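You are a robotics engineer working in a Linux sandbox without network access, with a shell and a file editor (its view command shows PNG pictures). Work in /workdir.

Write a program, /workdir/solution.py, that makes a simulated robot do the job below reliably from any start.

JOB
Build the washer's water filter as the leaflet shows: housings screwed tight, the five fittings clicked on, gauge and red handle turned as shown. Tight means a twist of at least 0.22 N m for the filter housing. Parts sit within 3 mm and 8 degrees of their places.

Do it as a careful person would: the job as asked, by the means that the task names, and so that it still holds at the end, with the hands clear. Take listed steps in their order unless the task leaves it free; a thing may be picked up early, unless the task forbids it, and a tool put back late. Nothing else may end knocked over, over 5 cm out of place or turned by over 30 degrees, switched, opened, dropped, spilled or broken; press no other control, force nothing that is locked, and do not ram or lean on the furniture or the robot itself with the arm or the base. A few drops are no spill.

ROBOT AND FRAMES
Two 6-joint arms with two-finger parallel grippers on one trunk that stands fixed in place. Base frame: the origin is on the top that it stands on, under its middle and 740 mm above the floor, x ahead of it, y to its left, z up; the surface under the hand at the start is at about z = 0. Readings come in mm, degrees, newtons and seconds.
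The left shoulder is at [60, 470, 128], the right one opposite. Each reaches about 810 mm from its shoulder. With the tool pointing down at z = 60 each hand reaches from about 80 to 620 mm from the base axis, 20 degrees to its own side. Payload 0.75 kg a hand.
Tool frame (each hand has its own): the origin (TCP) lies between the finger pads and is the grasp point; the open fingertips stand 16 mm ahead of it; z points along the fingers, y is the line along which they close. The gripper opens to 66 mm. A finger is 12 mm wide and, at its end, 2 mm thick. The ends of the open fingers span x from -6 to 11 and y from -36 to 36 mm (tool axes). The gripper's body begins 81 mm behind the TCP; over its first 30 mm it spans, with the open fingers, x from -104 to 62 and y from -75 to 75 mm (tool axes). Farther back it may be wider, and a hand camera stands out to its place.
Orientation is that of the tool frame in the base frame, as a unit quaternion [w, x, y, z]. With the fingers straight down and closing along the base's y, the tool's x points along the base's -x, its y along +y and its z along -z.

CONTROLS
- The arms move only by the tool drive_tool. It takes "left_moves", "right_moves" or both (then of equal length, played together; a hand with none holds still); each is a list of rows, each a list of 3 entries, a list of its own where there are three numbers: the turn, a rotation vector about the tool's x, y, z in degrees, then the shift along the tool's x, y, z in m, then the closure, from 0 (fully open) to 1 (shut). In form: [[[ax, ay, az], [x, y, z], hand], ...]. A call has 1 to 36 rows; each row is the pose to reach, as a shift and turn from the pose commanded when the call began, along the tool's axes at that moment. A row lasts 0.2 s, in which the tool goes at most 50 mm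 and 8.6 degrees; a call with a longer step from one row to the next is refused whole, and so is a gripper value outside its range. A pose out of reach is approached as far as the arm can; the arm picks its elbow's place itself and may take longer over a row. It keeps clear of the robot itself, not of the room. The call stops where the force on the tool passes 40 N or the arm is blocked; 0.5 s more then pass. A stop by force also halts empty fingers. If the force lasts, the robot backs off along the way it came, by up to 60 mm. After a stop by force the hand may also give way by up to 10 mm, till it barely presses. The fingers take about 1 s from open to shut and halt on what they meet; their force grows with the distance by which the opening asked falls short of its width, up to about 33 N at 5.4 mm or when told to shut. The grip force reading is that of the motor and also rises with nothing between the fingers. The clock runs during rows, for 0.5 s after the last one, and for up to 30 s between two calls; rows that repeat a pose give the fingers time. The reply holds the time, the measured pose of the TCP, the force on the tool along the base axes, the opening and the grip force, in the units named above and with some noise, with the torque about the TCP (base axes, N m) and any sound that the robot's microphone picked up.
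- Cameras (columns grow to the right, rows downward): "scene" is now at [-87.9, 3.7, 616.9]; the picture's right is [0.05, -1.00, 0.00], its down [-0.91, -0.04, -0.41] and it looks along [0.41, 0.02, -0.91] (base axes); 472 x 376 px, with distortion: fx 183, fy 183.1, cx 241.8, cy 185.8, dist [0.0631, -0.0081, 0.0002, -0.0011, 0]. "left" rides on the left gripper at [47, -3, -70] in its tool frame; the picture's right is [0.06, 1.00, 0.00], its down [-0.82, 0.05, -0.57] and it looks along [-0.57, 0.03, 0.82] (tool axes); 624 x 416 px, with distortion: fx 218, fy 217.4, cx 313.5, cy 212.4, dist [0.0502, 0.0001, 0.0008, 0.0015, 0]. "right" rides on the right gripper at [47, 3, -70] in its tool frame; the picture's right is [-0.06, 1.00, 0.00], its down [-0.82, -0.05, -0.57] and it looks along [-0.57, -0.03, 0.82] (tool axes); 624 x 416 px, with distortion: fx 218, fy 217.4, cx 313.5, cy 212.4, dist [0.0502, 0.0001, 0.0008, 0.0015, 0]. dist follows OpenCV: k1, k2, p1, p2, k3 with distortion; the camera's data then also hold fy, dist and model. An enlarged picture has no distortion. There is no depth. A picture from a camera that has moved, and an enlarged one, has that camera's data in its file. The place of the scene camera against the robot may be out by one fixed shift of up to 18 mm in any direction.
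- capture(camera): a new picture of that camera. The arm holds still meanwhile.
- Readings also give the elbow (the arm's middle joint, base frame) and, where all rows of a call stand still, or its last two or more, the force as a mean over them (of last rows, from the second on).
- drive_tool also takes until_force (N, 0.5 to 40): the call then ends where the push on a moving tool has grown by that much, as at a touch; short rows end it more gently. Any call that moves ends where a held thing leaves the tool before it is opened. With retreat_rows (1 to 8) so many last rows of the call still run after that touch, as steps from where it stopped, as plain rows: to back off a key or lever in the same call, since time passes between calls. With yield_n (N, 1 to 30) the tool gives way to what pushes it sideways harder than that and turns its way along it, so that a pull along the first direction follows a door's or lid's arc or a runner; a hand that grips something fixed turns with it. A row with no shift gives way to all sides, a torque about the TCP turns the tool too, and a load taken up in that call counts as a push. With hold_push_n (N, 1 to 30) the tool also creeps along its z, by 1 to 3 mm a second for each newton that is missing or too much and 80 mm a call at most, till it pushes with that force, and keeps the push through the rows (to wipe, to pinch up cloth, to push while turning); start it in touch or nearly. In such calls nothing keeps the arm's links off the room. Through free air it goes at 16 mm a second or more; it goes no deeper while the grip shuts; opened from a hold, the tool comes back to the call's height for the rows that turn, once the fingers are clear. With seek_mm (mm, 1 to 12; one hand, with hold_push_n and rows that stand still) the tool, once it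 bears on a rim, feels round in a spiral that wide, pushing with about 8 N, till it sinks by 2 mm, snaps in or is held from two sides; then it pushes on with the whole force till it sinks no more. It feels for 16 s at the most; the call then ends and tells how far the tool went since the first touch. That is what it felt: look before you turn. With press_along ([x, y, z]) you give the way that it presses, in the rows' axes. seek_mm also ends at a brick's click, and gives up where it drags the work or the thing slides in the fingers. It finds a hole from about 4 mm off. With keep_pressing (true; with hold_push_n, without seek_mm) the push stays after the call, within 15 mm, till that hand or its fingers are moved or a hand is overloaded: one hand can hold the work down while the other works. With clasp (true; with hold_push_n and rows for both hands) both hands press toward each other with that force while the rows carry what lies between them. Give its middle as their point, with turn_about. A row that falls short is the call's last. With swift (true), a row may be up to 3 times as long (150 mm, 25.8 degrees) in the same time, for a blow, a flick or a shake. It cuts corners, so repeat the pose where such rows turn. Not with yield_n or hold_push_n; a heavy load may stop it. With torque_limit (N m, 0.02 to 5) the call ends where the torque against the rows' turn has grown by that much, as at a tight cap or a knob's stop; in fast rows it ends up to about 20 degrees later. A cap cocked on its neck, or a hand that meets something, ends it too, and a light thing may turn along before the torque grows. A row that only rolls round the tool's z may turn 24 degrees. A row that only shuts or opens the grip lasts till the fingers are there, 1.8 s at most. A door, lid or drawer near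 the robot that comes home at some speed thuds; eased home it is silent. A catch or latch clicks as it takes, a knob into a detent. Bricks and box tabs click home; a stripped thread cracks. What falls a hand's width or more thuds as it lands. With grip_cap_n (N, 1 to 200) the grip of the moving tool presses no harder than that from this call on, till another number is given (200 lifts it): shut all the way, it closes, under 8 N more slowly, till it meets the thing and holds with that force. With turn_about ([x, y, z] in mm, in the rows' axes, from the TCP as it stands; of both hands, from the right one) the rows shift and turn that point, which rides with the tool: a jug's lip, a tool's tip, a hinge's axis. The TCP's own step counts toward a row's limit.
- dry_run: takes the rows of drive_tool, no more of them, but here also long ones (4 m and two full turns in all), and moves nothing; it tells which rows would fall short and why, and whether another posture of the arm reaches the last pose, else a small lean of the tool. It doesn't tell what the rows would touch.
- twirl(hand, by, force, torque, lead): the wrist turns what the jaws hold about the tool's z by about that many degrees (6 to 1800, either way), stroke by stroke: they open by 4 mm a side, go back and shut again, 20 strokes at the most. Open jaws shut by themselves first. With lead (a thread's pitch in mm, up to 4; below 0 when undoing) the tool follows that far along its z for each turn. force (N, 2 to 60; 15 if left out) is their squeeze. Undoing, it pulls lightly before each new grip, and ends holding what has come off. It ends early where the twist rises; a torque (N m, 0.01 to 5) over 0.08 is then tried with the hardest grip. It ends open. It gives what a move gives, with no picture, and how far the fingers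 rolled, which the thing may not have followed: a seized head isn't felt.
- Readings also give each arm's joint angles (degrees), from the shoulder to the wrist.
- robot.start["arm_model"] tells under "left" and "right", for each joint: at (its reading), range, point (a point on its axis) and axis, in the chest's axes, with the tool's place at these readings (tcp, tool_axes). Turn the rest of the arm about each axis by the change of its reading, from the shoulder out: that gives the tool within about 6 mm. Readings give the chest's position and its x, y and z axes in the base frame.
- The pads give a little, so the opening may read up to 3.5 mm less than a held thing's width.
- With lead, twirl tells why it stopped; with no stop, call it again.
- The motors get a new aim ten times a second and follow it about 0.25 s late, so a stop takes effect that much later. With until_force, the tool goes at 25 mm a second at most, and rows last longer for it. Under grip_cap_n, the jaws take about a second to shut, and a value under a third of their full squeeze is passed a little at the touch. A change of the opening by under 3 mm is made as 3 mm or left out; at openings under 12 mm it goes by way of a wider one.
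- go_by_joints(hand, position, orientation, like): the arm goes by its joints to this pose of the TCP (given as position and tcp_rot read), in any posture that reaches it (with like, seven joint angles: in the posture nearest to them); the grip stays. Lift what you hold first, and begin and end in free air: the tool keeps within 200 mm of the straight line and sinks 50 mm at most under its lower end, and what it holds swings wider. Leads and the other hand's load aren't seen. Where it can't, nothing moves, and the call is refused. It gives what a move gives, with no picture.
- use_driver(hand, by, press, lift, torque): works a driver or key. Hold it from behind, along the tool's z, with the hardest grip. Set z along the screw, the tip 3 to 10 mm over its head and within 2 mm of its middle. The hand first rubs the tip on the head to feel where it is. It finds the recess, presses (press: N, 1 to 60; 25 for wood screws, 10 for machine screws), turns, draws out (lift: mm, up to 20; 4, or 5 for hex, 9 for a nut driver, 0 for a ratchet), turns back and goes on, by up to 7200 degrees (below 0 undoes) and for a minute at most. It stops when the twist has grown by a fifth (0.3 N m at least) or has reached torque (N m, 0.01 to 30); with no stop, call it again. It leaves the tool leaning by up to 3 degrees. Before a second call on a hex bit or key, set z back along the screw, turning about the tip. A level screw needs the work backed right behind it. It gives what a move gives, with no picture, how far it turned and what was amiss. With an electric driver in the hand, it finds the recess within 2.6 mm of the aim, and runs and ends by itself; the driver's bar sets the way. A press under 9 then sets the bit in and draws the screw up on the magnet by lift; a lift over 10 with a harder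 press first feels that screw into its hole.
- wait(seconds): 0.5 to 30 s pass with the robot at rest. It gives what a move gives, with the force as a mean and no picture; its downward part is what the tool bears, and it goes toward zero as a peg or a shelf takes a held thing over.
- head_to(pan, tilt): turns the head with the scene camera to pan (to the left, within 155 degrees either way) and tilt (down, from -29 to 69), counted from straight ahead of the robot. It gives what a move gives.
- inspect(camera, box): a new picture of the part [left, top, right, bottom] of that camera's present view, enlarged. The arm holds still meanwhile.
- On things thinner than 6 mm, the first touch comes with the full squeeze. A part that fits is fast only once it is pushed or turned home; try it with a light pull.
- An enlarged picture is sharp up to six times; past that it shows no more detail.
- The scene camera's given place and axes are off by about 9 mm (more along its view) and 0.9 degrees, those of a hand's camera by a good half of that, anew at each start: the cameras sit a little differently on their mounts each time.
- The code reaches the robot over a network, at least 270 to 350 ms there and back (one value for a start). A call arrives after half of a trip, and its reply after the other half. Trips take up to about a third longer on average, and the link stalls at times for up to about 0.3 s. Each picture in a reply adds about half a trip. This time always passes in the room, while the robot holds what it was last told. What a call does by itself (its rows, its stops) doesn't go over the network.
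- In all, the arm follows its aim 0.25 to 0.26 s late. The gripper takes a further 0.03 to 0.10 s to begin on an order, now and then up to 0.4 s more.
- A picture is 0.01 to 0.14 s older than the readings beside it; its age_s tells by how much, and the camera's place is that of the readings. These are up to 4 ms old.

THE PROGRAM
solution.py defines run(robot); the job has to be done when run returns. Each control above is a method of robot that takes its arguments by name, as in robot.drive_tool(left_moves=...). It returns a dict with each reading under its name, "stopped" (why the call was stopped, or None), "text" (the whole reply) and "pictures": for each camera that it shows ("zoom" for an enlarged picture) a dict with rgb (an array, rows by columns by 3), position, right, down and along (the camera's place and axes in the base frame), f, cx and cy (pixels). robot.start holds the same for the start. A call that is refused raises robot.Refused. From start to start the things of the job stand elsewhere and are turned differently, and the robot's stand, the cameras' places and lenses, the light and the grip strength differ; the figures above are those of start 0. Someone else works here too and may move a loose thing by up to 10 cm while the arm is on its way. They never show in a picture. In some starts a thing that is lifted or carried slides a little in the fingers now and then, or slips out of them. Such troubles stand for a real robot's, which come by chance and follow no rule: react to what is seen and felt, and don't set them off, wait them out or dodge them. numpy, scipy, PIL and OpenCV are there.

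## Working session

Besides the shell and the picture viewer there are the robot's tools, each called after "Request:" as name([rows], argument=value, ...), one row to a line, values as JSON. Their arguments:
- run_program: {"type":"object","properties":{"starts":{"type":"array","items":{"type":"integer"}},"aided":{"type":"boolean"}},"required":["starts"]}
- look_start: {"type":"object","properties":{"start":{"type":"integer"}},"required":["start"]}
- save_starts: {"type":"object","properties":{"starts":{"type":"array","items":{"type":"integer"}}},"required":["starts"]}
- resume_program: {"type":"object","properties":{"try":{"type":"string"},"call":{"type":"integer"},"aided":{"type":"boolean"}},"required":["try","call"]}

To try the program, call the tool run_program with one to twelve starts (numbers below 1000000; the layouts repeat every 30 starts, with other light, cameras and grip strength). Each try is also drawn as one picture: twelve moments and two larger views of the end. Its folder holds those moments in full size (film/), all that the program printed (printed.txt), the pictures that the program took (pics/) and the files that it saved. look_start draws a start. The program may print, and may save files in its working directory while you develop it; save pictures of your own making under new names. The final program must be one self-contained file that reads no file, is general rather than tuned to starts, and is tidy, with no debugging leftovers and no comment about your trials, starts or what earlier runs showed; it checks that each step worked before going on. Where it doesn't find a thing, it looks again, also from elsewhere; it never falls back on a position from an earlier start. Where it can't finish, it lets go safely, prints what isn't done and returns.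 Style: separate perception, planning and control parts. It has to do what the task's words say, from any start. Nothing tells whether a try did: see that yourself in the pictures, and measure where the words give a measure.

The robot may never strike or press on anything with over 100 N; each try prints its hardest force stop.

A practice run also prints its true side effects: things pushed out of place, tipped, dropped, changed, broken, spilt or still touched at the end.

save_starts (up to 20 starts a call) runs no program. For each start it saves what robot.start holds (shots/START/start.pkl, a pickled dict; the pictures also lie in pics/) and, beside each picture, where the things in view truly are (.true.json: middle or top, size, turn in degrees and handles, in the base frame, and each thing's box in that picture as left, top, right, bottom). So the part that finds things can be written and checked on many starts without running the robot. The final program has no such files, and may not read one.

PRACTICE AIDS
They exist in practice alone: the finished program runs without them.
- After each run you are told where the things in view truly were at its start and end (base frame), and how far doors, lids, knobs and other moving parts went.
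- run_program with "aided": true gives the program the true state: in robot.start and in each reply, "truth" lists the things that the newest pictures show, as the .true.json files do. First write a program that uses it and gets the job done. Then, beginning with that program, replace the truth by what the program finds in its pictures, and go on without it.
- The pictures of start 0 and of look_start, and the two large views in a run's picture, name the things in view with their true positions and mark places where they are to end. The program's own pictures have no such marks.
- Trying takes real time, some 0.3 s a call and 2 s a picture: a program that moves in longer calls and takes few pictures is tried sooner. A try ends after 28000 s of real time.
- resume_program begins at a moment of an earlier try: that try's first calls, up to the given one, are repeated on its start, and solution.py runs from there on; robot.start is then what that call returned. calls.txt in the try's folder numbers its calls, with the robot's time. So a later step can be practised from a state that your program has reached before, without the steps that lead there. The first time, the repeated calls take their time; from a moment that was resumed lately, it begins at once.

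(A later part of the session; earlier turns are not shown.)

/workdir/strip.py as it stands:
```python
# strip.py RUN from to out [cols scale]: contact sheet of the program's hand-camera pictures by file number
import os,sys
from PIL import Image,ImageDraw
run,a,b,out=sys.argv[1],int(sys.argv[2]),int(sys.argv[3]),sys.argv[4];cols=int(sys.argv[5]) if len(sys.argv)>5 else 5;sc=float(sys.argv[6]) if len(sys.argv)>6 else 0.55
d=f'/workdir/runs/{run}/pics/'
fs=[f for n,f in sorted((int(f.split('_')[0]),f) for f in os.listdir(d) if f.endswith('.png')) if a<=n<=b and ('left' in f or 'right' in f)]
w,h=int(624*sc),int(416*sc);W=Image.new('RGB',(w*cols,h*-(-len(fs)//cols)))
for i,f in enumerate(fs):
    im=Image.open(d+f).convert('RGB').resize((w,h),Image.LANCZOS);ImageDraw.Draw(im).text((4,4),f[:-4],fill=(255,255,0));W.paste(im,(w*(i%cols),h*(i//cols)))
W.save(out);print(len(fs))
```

View /workdir/v/a.png

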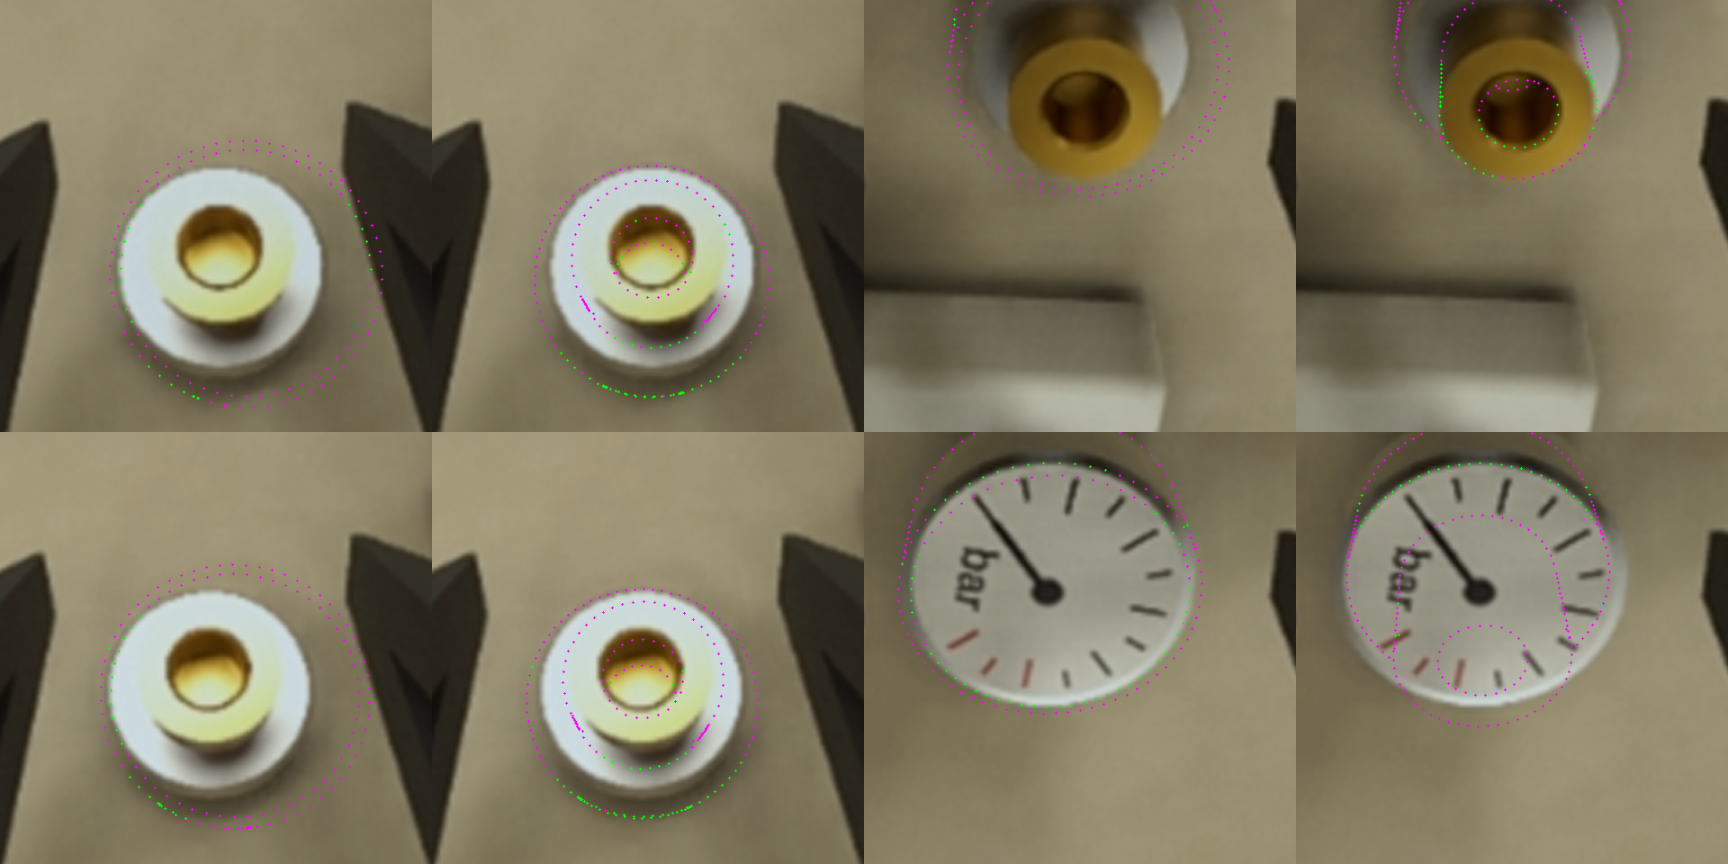

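```bash
cd /workdir && ls runs/038_start224/pics | grep scene.png | tr '\n' ' '; python3 strip.py 038_start224 130 520 v/a.png 6 0.45
```

```text
000_scene.png 008_scene.png 325_scene.png 386_scene.png 41
```

```bash
cd /workdir && md5sum solution.py v/final_c.py && wc -l solution.py src/* && ls
```

```text
333a91af59a7d10855c2f6c6ea247cff  solution.py
333a91af59a7d10855c2f6c6ea247cff  v/final_c.py
  2379 solution.py
    82 src/a_geometry.py
   116 src/b_solids.py
   147 src/c_models.py
   206 src/d_edges.py
    75 src/e_kinematics.py
    96 src/e_sightings.py
   233 src/f_finder.py
   166 src/g_world.py
   261 src/h_planner.py
   212 src/k_drive.py
   232 src/m_eyes.py
   535 src/p_job.py
  4740 total
__pycache__
armdata.pkl
armdata.py
armlook.py
ba.py
build.sh
caltest.py
cartcheck.py
chk035.py
cz.py
dev.py
e1.py
ed.py
endcheck.py
expo.py
finalcheck.py
fitfinger.py
fitmani.py
fitmani2.py
fitmani3.py
fitparts.py
lg
lint.py
mem.py
mem2.py
mk.sh
mont.py
pics
rp.py
runs
seated.pkl
sheet.py
shots
solution.py
src
src_b020
src_b021
src_b025
src_b027
src_b033
src_b034
src_b036
src_b037
src_b038
src_old
st.py
start0
stiff.py
strip.py
t1.py
t10.py
t11.py
t12.py
t13.py
t14.py
t15.py
t16.py
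t17.py
t18.py
t19.py
t2.py
t20.py
t21.py
t22.py
t23.py
t24.py
t25.py
t26.py
t27.py
t3.py
t4.py
t5.py
t6.py
t7.py
t8.py
t9.py
tight.py
tv.py
v
x
```

View /workdir/v/a.png

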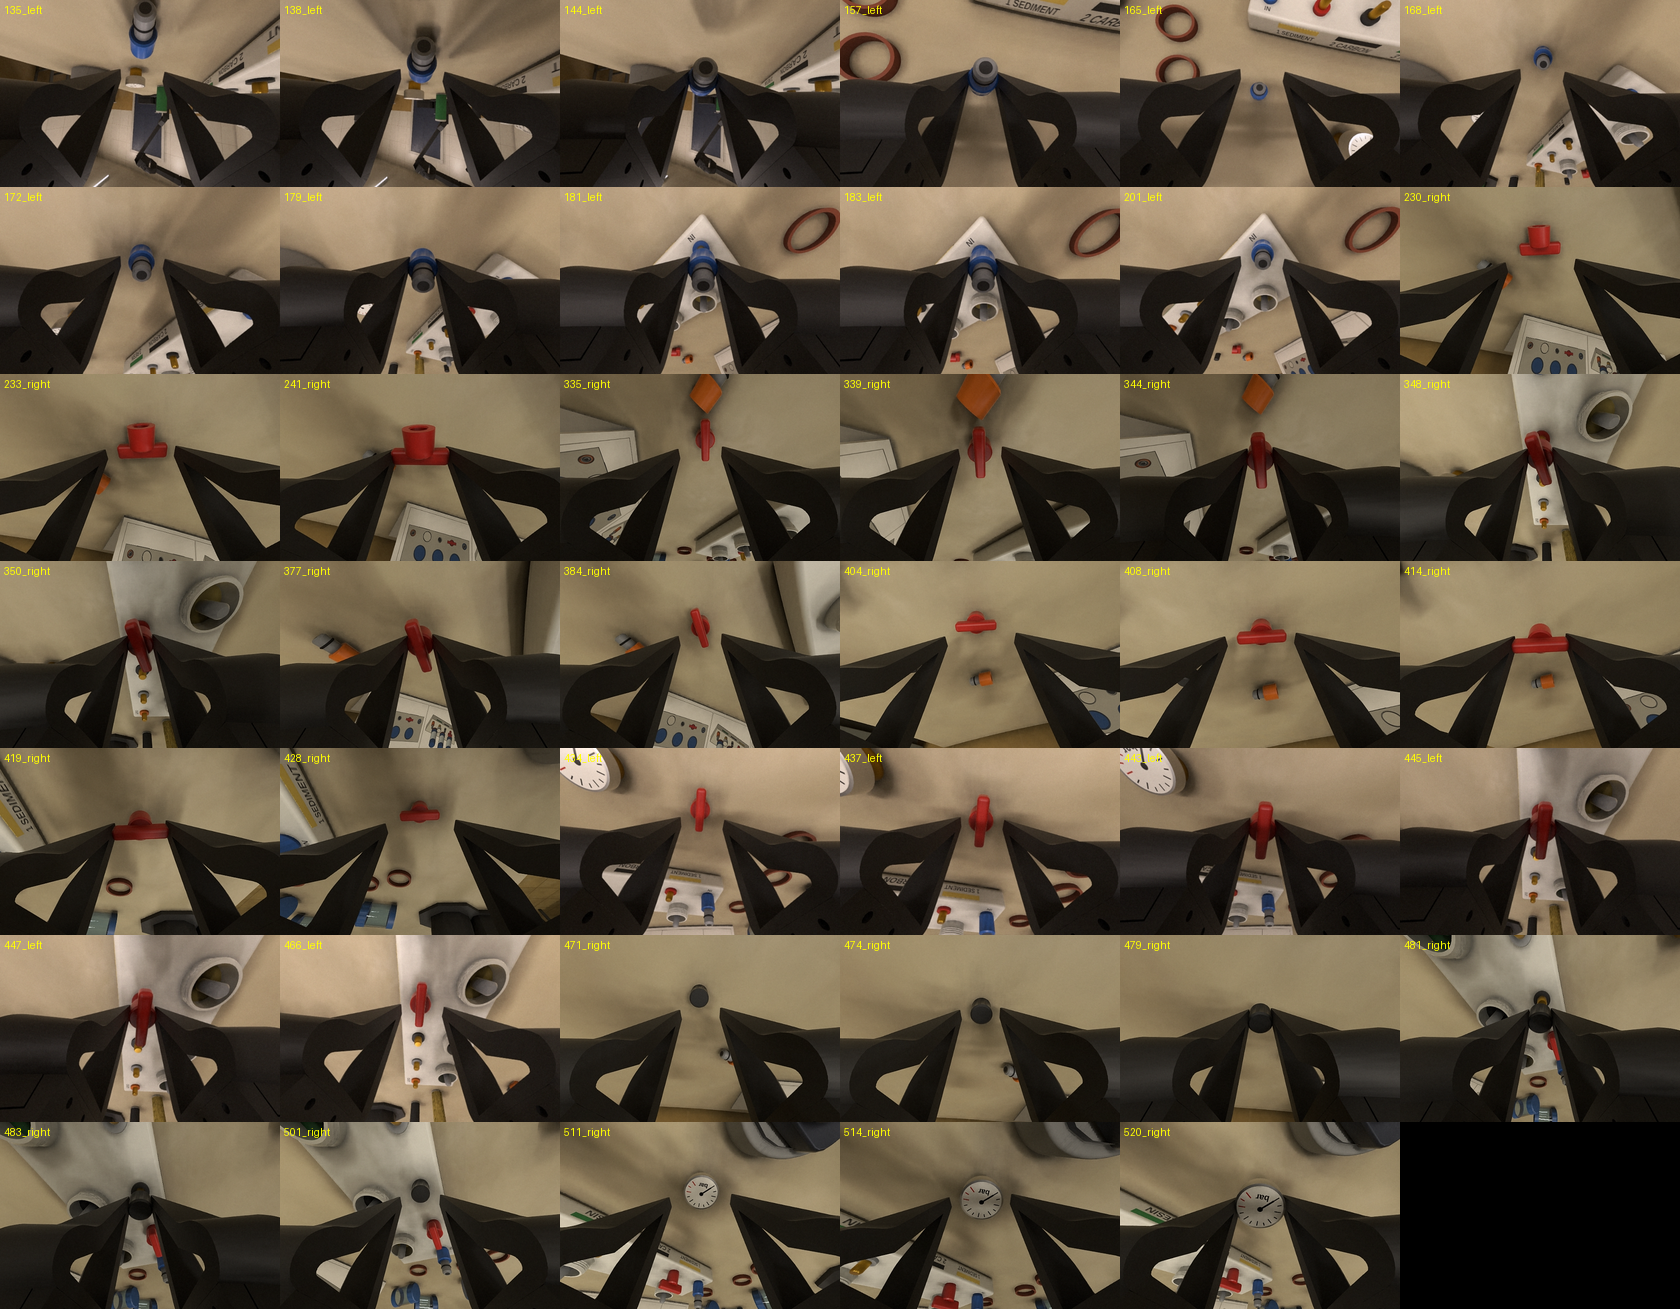

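```bash
cd /workdir && cat src/p_job.py
```

```text
# ======================================================================================
# Control: taking, putting down and mounting the parts
# ======================================================================================

TIGHT_TWIST, ROLL_FRICTION = 0.36, 0.07     # N m, as the motors tell them
NUDGE = (1.0, 1.0, 0.4)                     # how far work on the manifold may shift and turn it


@dataclass
class Hold:
    """A part in a hand, with its pose in the tool's frame."""
    hand: Hand
    part: Part
    grasp: Grasp
    held: np.ndarray

    def pose(self):
        return self.hand.pose() @ self.held

    def body(self):
        return self.part.kind.solids, self.pose()

    def slipped(self):
        return self.hand.reading("width") < min(self.grasp.width / 2, 8)

    def actual_grasp(self):
        return replace(self.grasp, tool=inverse(self.held))


class Builder:
    def __init__(self, robot):
        self.link = Link(robot)
        self.calibration = Calibration(robot.start)
        self.world = World(self.calibration, self.reaches)
        self.hands = {name: Hand(self.link, self.calibration, name) for name in HANDS}
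        self.eyes = Eyes(self.link, self.world, self.hands)
        self.hold = None
        DEV.attach(self)  #D

    # ---------------------------------------------------------------- getting about

    def room(self, hand):
        other = next(other for other in self.hands.values() if other is not hand)
        bodies = self.world.things() + self.world.fixtures() + arm_bodies(other.arm, other.joints(), OPEN_WIDTH)
        return Room(hand.arm, bodies)

    def travel(self, hand, T):
        load = apply(self.hold.held, self.hold.part.kind.skin) if self.hold else None
        opening = max(hand.opening, hand.reading("width"))
        hand.follow(self.room(hand).route(hand.joints(), hand.goal(T), opening, load))

    def rest_pose(self, hand):
        side = np.sign(hand.arm.shoulder[1])
        return pose((230, side * 520, 300), tool_axes(side * 15))

    def park(self, *hands):
        for hand in hands:
            if np.linalg.norm((hand.pose() - self.rest_pose(hand))[:3, 3]) > 40:
                self.travel(hand, self.rest_pose(hand))

    def use(self, name):
        self.park(*[hand for hand in self.hands.values() if hand.name != name])
        return self.hands[name]

    def reaches(self, name, T):
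        return (self.hands[name] if self.hold else self.use(name)).reaches(T)

    # ---------------------------------------------------------------- getting to know the table

    def viewpoint(self, hand, spot, back, turn, tilt, height):
        """A pose that looks at a spot from the hand's own side, moved towards the shoulder till it is free."""
        room, home = self.room(hand), unit((hand.arm.shoulder - spot) * [1, 1, 0])
        axes = tool_axes(heading(-home) + np.sign(hand.arm.shoulder[1]) * turn, tilt)
        for further, higher in itertools.product(range(0, 200, 20), (0, 40)):
            T = pose(spot + home * (back + further) + UP * (height + higher), axes)
            q = hand.arm.joints(T)
            if hand.arm.slack(q) > 8 and min(room.gaps(q, OPEN_WIDTH)) > 25:
                return T

    def calibrate(self, hand):
        """Look at the manifold from six sides, which shows the arm's errors."""
        looks = ((110, 0, 0, 190), (110, -80, 0, 150), (60, 80, 0, 150),
                 (40, 0, 25, 150), (120, 30, -25, 170), (170, -30, 15, 150))
        for look in looks:
            T = self.viewpoint(hand, self.world.manifold()[:3, 3], *look)
            if T is not None:
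                self.travel(hand, T)
                view = self.eyes.view(hand.name)
                self.eyes.sight_fingers(hand.name, view)
                self.eyes.sight_manifold(hand.name, view)
        self.calibration.refit()
        self.park(hand)

    def prepare(self):
        eyes = self.eyes
        for hand in self.hands.values():
            hand.resync()
            hand.follow([hand.goal(self.rest_pose(hand))])
        for pan, tilt in ((0, 61), (15, 69), (-15, 50)):
            self.link.call("head_to", pan=pan, tilt=tilt)
            table = eyes.table_view()
            if eyes.find_manifold("scene", table, 4.0):
                break
        else:
            raise Trouble("the manifold is not to be seen")
        eyes.find_furniture(table, 4.0)
        eyes.survey(table, 3.0)
        for hand in self.hands.values():
            self.calibrate(hand)
        for part in self.world.parts:
            part.pose = None
        eyes.sight_manifold("scene", table)
        eyes.find_furniture(table, 1.0)
        eyes.survey(table)
        DEV.note("state", self.calibration.state)  #D
        for kind in SEARCH_ORDER:
            self.hunt(kind, everywhere=True)

    def resurvey(self):
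        self.park(*self.hands.values())
        table = self.eyes.table_view()
        self.calibration.loosen((2, 2, 1))
        self.eyes.sight_manifold("scene", table)
        self.eyes.survey(table)

    def hunt(self, kind, everywhere=False):
        """Search for a missing part with the hand cameras from all sides, first where it was lost."""
        missing, spots = len(self.world.missing(kind)), [self.world.lost_at[kind]] if kind in self.world.lost_at else []
        if everywhere:
            spots.append(self.world.manifold()[:3, 3])
            spots += [np.array([x, side * y, 0]) for side in (-1, 1) for x, y in ((450, 130), (420, 420), (60, 180))]
        for spot, (turn, leaning) in itertools.product(spots, ((0, False), (110, False), (-110, False), (30, True))):
            if len(self.world.missing(kind)) < max(missing, 1):
                return
            hand = self.use("left" if spot[1] > 0 else "right")
            T = self.viewpoint(hand, spot, 0, turn, 0, 200)
            if T is not None:
                hand.opening = OPEN_WIDTH
                self.travel(hand, T)
                self.eyes.find_parts(hand.name, self.eyes.view(hand.name), leaning=leaning)
        if everywhere:
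            self.eyes.vain_searches.append(kind)

    # ---------------------------------------------------------------- taking and putting down

    def take(self, move):
        """Pick a part up; gives False if it has to be planned anew because the part has moved."""
        hand, part, grasp, kind = self.use(move.hand), move.part, move.grasp, move.part.kind
        away, distance = approach(kind, part.pose, grasp)

        def above(height):
            return shifted(part.pose @ grasp.tool, away * height)

        hand.opening = grasp.opening()
        self.travel(hand, above(distance))
        if not self.eyes.sight_part(hand.name, part):
            return False
        hand.line(above(distance - 15))
        hand.line(above(14))
        if not self.eyes.sight_part(hand.name, part, closely=True):
            hand.line(shifted(hand.pose(), away * (distance - 14)))
            return False
        self.pick(hand, part, grasp)
        return True

    def pick(self, hand, part, grasp):
        """From just above a part, close in on it, grip it and lift it."""
        away, distance = approach(part.kind, part.pose, grasp)
        T = part.pose @ grasp.tool
        hand.settle(shifted(T, 7 * away), T, 1.5)
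        free = hand.reading("wrist_force")[2]
        hand.advance(T)
        if hand.reading("wrist_force")[2] > free + 6:       # a fingertip bears on something
            hand.line(shifted(hand.pose(), 1.5 * UP))
        width = hand.grip(0.0)
        DEV.status(hand, "  gripped")  #D
        if not max(grasp.width - 4.5, 1.5) < width < grasp.width + 3:
            raise Trouble(f"the fingers closed to {width} mm on the {part.kind.name}")
        held = inverse(hand.pose()) @ part.pose
        held[1, 3] -= apply(held, apply(grasp.tool, PAD))[1]
        self.hold, part.pose, part.turned = Hold(hand, part, grasp, held), None, 0.0
        hand.line(shifted(hand.pose(), away * distance))
        self.check_hold()

    def check_hold(self, view=None):
        hold = self.hold
        hand, kind = hold.hand, hold.part.kind
        if hold.slipped():
            raise Trouble(f"the {kind.name} has slipped out of the fingers")
        hold.held = self.eyes.sight_held(hand.name, view or self.eyes.view(hand.name), kind, hold.held)

    def let_go(self, opening, away, distance):
        hand, self.hold = self.hold.hand, None
        hand.withdraw(opening, away * distance)

    def put_down(self, postures, at, aside=None):
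        hold = self.hold
        hand, part = hold.hand, hold.part
        planner = Planner(self.world, part, at)

        def is_clear(T):    # also as the part really sits in the fingers
            q = None if T is None else hand.arm.joints(T @ inverse(hold.held))
            return q is not None and min(planner.rooms[hand.name].gaps(q, hold.grasp.opening())) > -3

        wishes = [(grasp, posture, where) for where in (aside, hand.arm.shoulder) for posture in postures
                  for grasp in (hold.actual_grasp(), hold.grasp)]
        rest = next(filter(is_clear, (planner.put_down(hand.name, *wish)[1] for wish in wishes)), None)
        if rest is None:
            raise Trouble(f"there is no room to put the {part.kind.name} down")
        away, distance = approach(part.kind, rest, hold.grasp)

        def above(height):
            return shifted(rest @ inverse(hold.held), UP * height)

        DEV.note("  put down at", rest[:3, 3], posture_of(rest))  #D
        self.travel(hand, above(distance))
        hand.line(above(20))
        self.check_hold()
        hand.settle(above(7), above(0), 2.5)
        for height in (0.5, -1.5, -3.5, -5.5, -7.5):
            hand.advance(above(height))
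            DEV.status(hand, f"    lowered {height} {(hand.pose() - above(0))[:3, 3]}")  #D
            if (hand.pose() - above(height))[2, 3] > 2.0:
                break
        else:
            hand.touch_down()
        part.pose = shifted(rest, (hold.pose() - rest)[:3, 3] * [1, 1, 0])
        self.let_go(hold.grasp.opening(), away, distance)
        self.eyes.sight_part(hand.name, part)

    # ---------------------------------------------------------------- mounting

    def press_down(self, hand, part, tool_at, height_now, end, entry, most):
        """Go down to the end, a fitting till it snaps, with no more force than it takes and with little before
        the entry is passed, steering against any drift. Gives the height reached."""
        heard, push, drift, height = len(self.link.sounds), 0.0, np.zeros(3), height_now()
        end -= 3.0 if part.kind in FITTINGS else 0.5
        for _ in range(40):
            try:
                hand.advance(shifted(tool_at(max(height - 3.5, end - 0.5)), -drift), push)
            except Halted:
                if height > entry - 2.5:
                    raise
            before, height = height, min(height, height_now())
            DEV.status(hand, f"    push {push} height {height:.1f} off {(hand.pose() - tool_at(height))[:2, 3]}")  #D
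            if "snap" in " ".join(self.link.sounds[heard:]):
                part.snapped = True
                return end
            entered, stuck, force = height < entry - 2.5, before - height < 1.0, hand.reading("wrist_force")
            off = (hand.pose() - tool_at(height))[:3, 3] * [1, 1, 0]
            drift = np.clip(drift + 0.7 * entered * (off - np.clip(off, -0.7, 0.7)), -4, 4)
            push += 4.0 * stuck
            strained = force[2] > min(most + 8, 36) or self.hold and np.linalg.norm(force) > 34
            at_end = height < end + 2 * (part.kind in CARTRIDGES and stuck and push > 16)
            if at_end or push > (most if entered else 5.0) or strained and stuck or not hand.in_step:
                break
        if part.kind in CARTRIDGES and hand.in_step:        # it would keep any lean that the push has given it
            hand.centre(tool_at(height_now()), 6.0)
        return height

    def line_up(self, seat, height, offset=(0, 0)):
        """Bring the held part over its seat by sight; gives the tool's pose at any height, and the present height."""
        hold = self.hold
        hand, kind = hold.hand, hold.part.kind

        def tool_at(z):
            return M @ pose((*(seat[:2, 3] + offset), z), seat[:3, :3]) @ inverse(hold.held)

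        for _ in range(4):
            view = self.eyes.view(hand.name)
            M = self.eyes.sight_manifold(hand.name, view, [hold.body()])
            if M is None:
                raise Trouble("the manifold is not where it was")
            self.check_hold(view)
            miss = difference(hold.pose(), tool_at(height) @ hold.held)
            DEV.note("    miss", miss)  #D
            if np.linalg.norm(miss[:2]) > 25 or angle_between(hold.held[:3, 2], inverse(hold.grasp.tool)[:3, 2]) > 20:
                raise Trouble(f"the {kind.name} can't be lined up with its seat")
            if np.linalg.norm(miss[:2]) < 2.5 and miss[2] < 9 and np.linalg.norm(miss[3:]) < 2.5:
                break
            hand.line(tool_at(height + 5))
        hand.settle(tool_at(height), tool_at(height - 15))
        return tool_at, lambda: (inverse(M) @ hold.pose())[2, 3]

    def mount(self, at):
        """Set the held part on its seat and push it as far as the grip allows."""
        hold = self.hold
        hand, part, kind = hold.hand, hold.part, hold.part.kind
        cost, seat = Planner(self.world, part, at).seating(hand.name, hold.grasp)
        if cost == np.inf:
            raise Trouble(f"the hand can't reach the seat of the {kind.name}")
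        over = self.world.manifold() @ shifted(seat, UP * (kind.entry - kind.home + (14 if kind is HOUSING else 22)))
        self.travel(hand, over @ inverse(hold.held))
        entry, end, most = kind.entry, kind.home, 24.0
        if kind is COLLAR:
            entry, end, most = CUP_TOP + 1, CUP_TOP - 2.5, 4.0
        if kind is HOUSING:
            tool_at, _ = self.line_up(seat, entry + 6)
            hand.line(tool_at(CUP_TOP + 10))
            entry, end, most = CUP_TOP, THREAD_TOP, 5.0
        for offset in ((0, 0), (0, 0), (1, 0), (-1, 0), (0, 1), (0, -1)):
            tool_at, height_now = self.line_up(seat, entry + 4, offset)
            part.felt = self.press_down(hand, part, tool_at, height_now, end, entry, most)
            if part.felt < entry - 2.5:
                break
            hand.line(tool_at(entry + 9))
        else:
            raise Trouble(f"the {kind.name} does not go onto its seat")
        part.seat = seat
        self.calibration.loosen(NUDGE)
        self.let_go(14.0 if kind is COLLAR else hold.grasp.opening(), UP, 32)

    def press_home(self, hand, part, rise, most):
        """Press on the top of a mounted part with the fingertips."""
        kind, M = part.kind, self.world.manifold()
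        axes = tool_axes(heading(hand.pose()[:3, 1]) - 90)

        def tool_at(z):
            return pose(apply(M, (*part.seat[:2, 3], z + kind.height)) - axes @ (3.6, 0, FINGERTIP), axes)

        start = max(kind.entry - kind.height if kind is COLLAR else 0, kind.home + max(rise, 0)) + 5
        hand.line(tool_at(start + 12))
        hand.grip(kind.press)
        hand.settle(tool_at(start), tool_at(start - 15))
        self.calibration.loosen(NUDGE)
        part.felt = self.press_down(hand, part, tool_at, lambda: start + (hand.pose() - tool_at(start))[2, 3],
                                    kind.home, np.inf, most)
        hand.withdraw(kind.press, (tool_at(start + 18) - hand.pose())[:3, 3])
        hand.grip(OPEN_WIDTH)

    def level_collar(self, part, T):
        """Press a collar that hangs at T down by its high side; if that side lies on the rim, set it on anew."""
        at, uphill = tuple(part.seat[:2, 3]), unit(UP - T[2, 2] * T[:3, 2])
        hand = self.hover(part, (heading(uphill) + 90, heading(uphill) - 90))
        wall = apply(T, UP * COLLAR.height / 2) + 25 * uphill
        if wall[2] < CUP_TOP + 2:
            return self.press_home(hand, part, T[2, 3] - COLLAR.home, 12.0)
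        across = hand.pose()[:3, 1]
        grasp = grasp_at(COLLAR, heading(across) - 90, side=-np.sign(across @ uphill))
        part.seat, part.pose = None, pose(wall - 25 * unit(uphill * [1, 1, 0]) - UP * COLLAR.height / 2)
        hand.opening = 13.0
        hand.line(shifted(part.pose @ grasp.tool, UP * 18))
        self.pick(hand, part, grasp)
        self.mount(at)

    def hover(self, part, yaws=SPINS):
        """Bring the best hand above a mounted part, with one of these headings."""
        planner = Planner(self.world, part, tuple(part.seat[:2, 3]))
        name = min(HANDS, key=lambda name: planner.access(name, yaws)[0])
        cost, T = planner.access(name, yaws)
        if cost == np.inf:
            raise Trouble(f"neither hand gets above the {part.kind.name}")
        hand = self.use(name)
        hand.opening = OPEN_WIDTH
        self.travel(hand, T)
        return hand

    def hand_above(self, part):
        spot = (self.world.manifold() @ part.seat)[:2, 3]
        near = [hand for hand in self.hands.values() if np.linalg.norm(hand.pose()[:2, 3] - spot) < 45]
        return near[0] if near else self.hover(part)

    def finish(self, part):
        """See that a mounted part is home, and help it there."""
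        kind, at = part.kind, tuple(part.seat[:2, 3])
        for attempt in range(5):
            hand = self.hand_above(part)
            offset = self.eyes.sight_seated(hand.name, part)
            if part.snapped:
                return
            if offset is None:
                hand = self.hover(part, heading(hand.pose()[:3, 1]) - 90 + np.arange(60, 301, 15))
                offset = self.eyes.sight_seated(hand.name, part)
            if offset is None:
                self.world.lose(part, hand.pose()[:3, 3])
                raise Trouble(f"the {kind.name} is not on its seat")
            T = nudged(self.world.manifold() @ part.seat, offset)
            if kind is HOUSING:
                return self.screw(hand, part)
            down = offset[2] < 1.0 + 0.4 * attempt and part.felt < kind.home + (2.0 + 0.4 * attempt if attempt else 0)
            if kind is COLLAR and offset[2] < 3.0 or kind in CARTRIDGES and down:
                return
            if kind is COLLAR:
                self.level_collar(part, T)
            elif kind in HEADED and abs(offset[5]) > 6:
                part.pose, part.seat = T, None
                self.install(kind, at)
            else:
                self.press_home(hand, part, offset[2], min(36.0 + 16 * attempt, 68.0))
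        raise Trouble(f"the {kind.name} does not go home")

    # ---------------------------------------------------------------- screwing

    def screw(self, hand, part):
        """Turn a housing in strokes until it is tight, and see that it has gone down all the way."""
        for _ in range(14):
            tight = self.stroke(hand, part)
            self.calibration.loosen(NUDGE)
            if tight:
                offset = self.eyes.sight_seated(hand.name, part)
                if offset is None or offset[2] < 2.5:
                    return
                raise Trouble("the housing has jammed on its thread")
        raise Trouble("the housing does not get tight")

    def stroke(self, hand, part):
        """Grip the housing and roll the wrist as far as there is room, near the thread's end in small steps.
        Gives whether the twist has risen to that of a tight housing."""
        sense, M = hand.arm.sense, self.world.manifold()

        def tool_at(roll, rise=0.0):
            mouth = np.interp(part.turned, (0, THREAD_TURN), (THREAD_TOP, HOUSING.home))
            q = hand.arm.joints(pose(apply(M, (*part.seat[:2, 3], mouth + 79 + rise)), tool_axes(0)))
            return hand.arm.tool([*q[:5], sense * roll])

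        def is_free(roll):
            return min(room.gaps(hand.arm.joints(tool_at(roll)), OPEN_WIDTH)) > 3

        room = Room(hand.arm, self.world.things(without=part) + self.world.fixtures())
        first, last = longest_run(range(-155, 156, 10), is_free)
        if last - first < 40:
            raise Trouble("there is no room to turn the housing")
        hand.opening = OPEN_WIDTH
        for roll in range(first, last - 39, 40):            # the stroke begins where the manifold shows
            self.travel(hand, tool_at(roll, 34))
            seen = self.eyes.sight_manifold(hand.name, self.eyes.view(hand.name))
            if seen is not None:
                break
        else:
            raise Trouble("the manifold is not where it was")
        M = seen
        hand.line(tool_at(roll, 8))
        hand.settle(tool_at(roll, 4), tool_at(roll, -4))
        hand.advance(tool_at(roll))
        if abs(hand.grip(0.0) - HOUSING.width) > 4:
            raise Trouble("the housing is not between the fingers")
        hand.way[5], twist = sense, 0.0
        while roll < last and twist < TIGHT_TWIST:
            remaining = THREAD_TURN - 10 - part.turned
            step = 1.0 if twist > 0.12 else float(np.clip(remaining, 2.0 if remaining > -50 else 4.0, 80.0))
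            step = min(step, last - roll)
            roll, part.turned = roll + step, part.turned + step
            hand.advance(tool_at(roll), 8.0)
            twist = hand.reading("wrist_torque")[2] - ROLL_FRICTION
            DEV.status(hand, f"    turned {part.turned} lag {roll - sense * hand.arm.joints(hand.pose())[5]:.1f} off {(hand.pose() - tool_at(roll))[:3, 3]}")  #D
        hand.withdraw(OPEN_WIDTH, UP * 34)
        return twist >= TIGHT_TWIST

    # ---------------------------------------------------------------- the job

    def clear_hand(self, hand, gently):
        """Leave whatever a hand was doing, with its fingers empty and clear."""
        hold = self.hold if self.hold and self.hold.hand is hand else None
        if hold and hold.slipped():
            self.world.lose(hold.part, hand.pose()[:3, 3])
            self.world.adopt(hold.part, hold.pose())
            hold = self.hold = None
        if hold and not gently:
            hand.touch_down()
            self.world.lose(hold.part, hand.pose()[:3, 3])
            hold = self.hold = None
        if not hold and hand.opening < hand.reading("width") - 1:
            hand.grip(min(OPEN_WIDTH, hand.reading("width") + 16))
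        if not hand.in_step or hand.pose()[2, 3] < 200:
            hand.back_off(50)
        if hold:
            self.put_down((UPRIGHT, LYING), None, hand.arm.shoulder)

    def recover(self):
        """Get both hands empty and out of the way, and look at the table afresh."""
        self.world.setbacks += [(hand.name, hand.pose()) for hand in self.hands.values()]
        for attempt in range(4):
            try:
                for hand in self.hands.values():
                    self.clear_hand(hand, gently=attempt < 2)
                self.resurvey()
                for kind in list(self.world.lost_at):
                    self.hunt(kind)
                return
            except Exception as trouble:
                print(f"While clearing the hands: {trouble}")
                DEV.note("TROUBLE in recover", trouble if isinstance(trouble, Trouble) else traceback.format_exc())  #D

    def install(self, kind, at):
        """Bring a loose part onto its seat, by as many moves as it takes."""
        for _ in range(12):
            if self.world.missing(kind) == self.world.loose(kind):
                self.hunt(kind, everywhere=True)
            for part in self.world.loose(kind):
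                if part.pose is not None:
                    self.world.adopt(part, part.pose)
            if self.world.mounted(kind, at):
                return self.world.mounted(kind, at)
            move = plan_move(self.world, kind, at)
            DEV.note(f" move {move.part.kind.name} {move.hand} lean {move.grasp.lean} cost {move.cost:.1f} -> {move.posture}")  #D
            if not self.take(move):
                continue
            if move.posture is None:
                self.mount(at)
                return move.part
            self.put_down([move.posture], at if move.aside is None else None, move.aside)
        raise Trouble(f"the {kind.name} does not get to its seat")

    def attempt(self, task, action):
        """Try an action up to four times, clearing up after each failure; gives whether it is done."""
        for _ in range(4):
            try:
                action()
                return True
            except Exception as trouble:
                print(f"{task}: {trouble}")
                DEV.note("TROUBLE", trouble if isinstance(trouble, Trouble) else traceback.format_exc())  #D
                self.recover()
        return False

    def complete(self, kind, at):
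        DEV.note(f"== {kind.name} {at}")  #D
        return self.attempt(kind.name, lambda: self.finish(self.world.mounted(kind, at) or self.install(kind, at)))

    def build(self):
        """Work through the leaflet, leaving open any cup that lacks a part; gives the steps not done."""
        if not self.attempt("looking round", self.prepare):
            return STEPS
        undone = []
        for stage in STAGES:
            blocked = [step for step in stage if any(step[1] == at for _, at in undone)]
            failed = [step for step in stage if step not in blocked and not self.complete(*step)]
            undone += blocked + [step for step in failed if not self.complete(*step)]
        self.attempt("clearing the hands", lambda: self.park(*self.hands.values()))
        return undone


def run(robot):
    undone = Builder(robot).build()
    print("Not done: " + ", ".join(kind.name for kind, _ in undone) if undone else "The water filter is built.")
```

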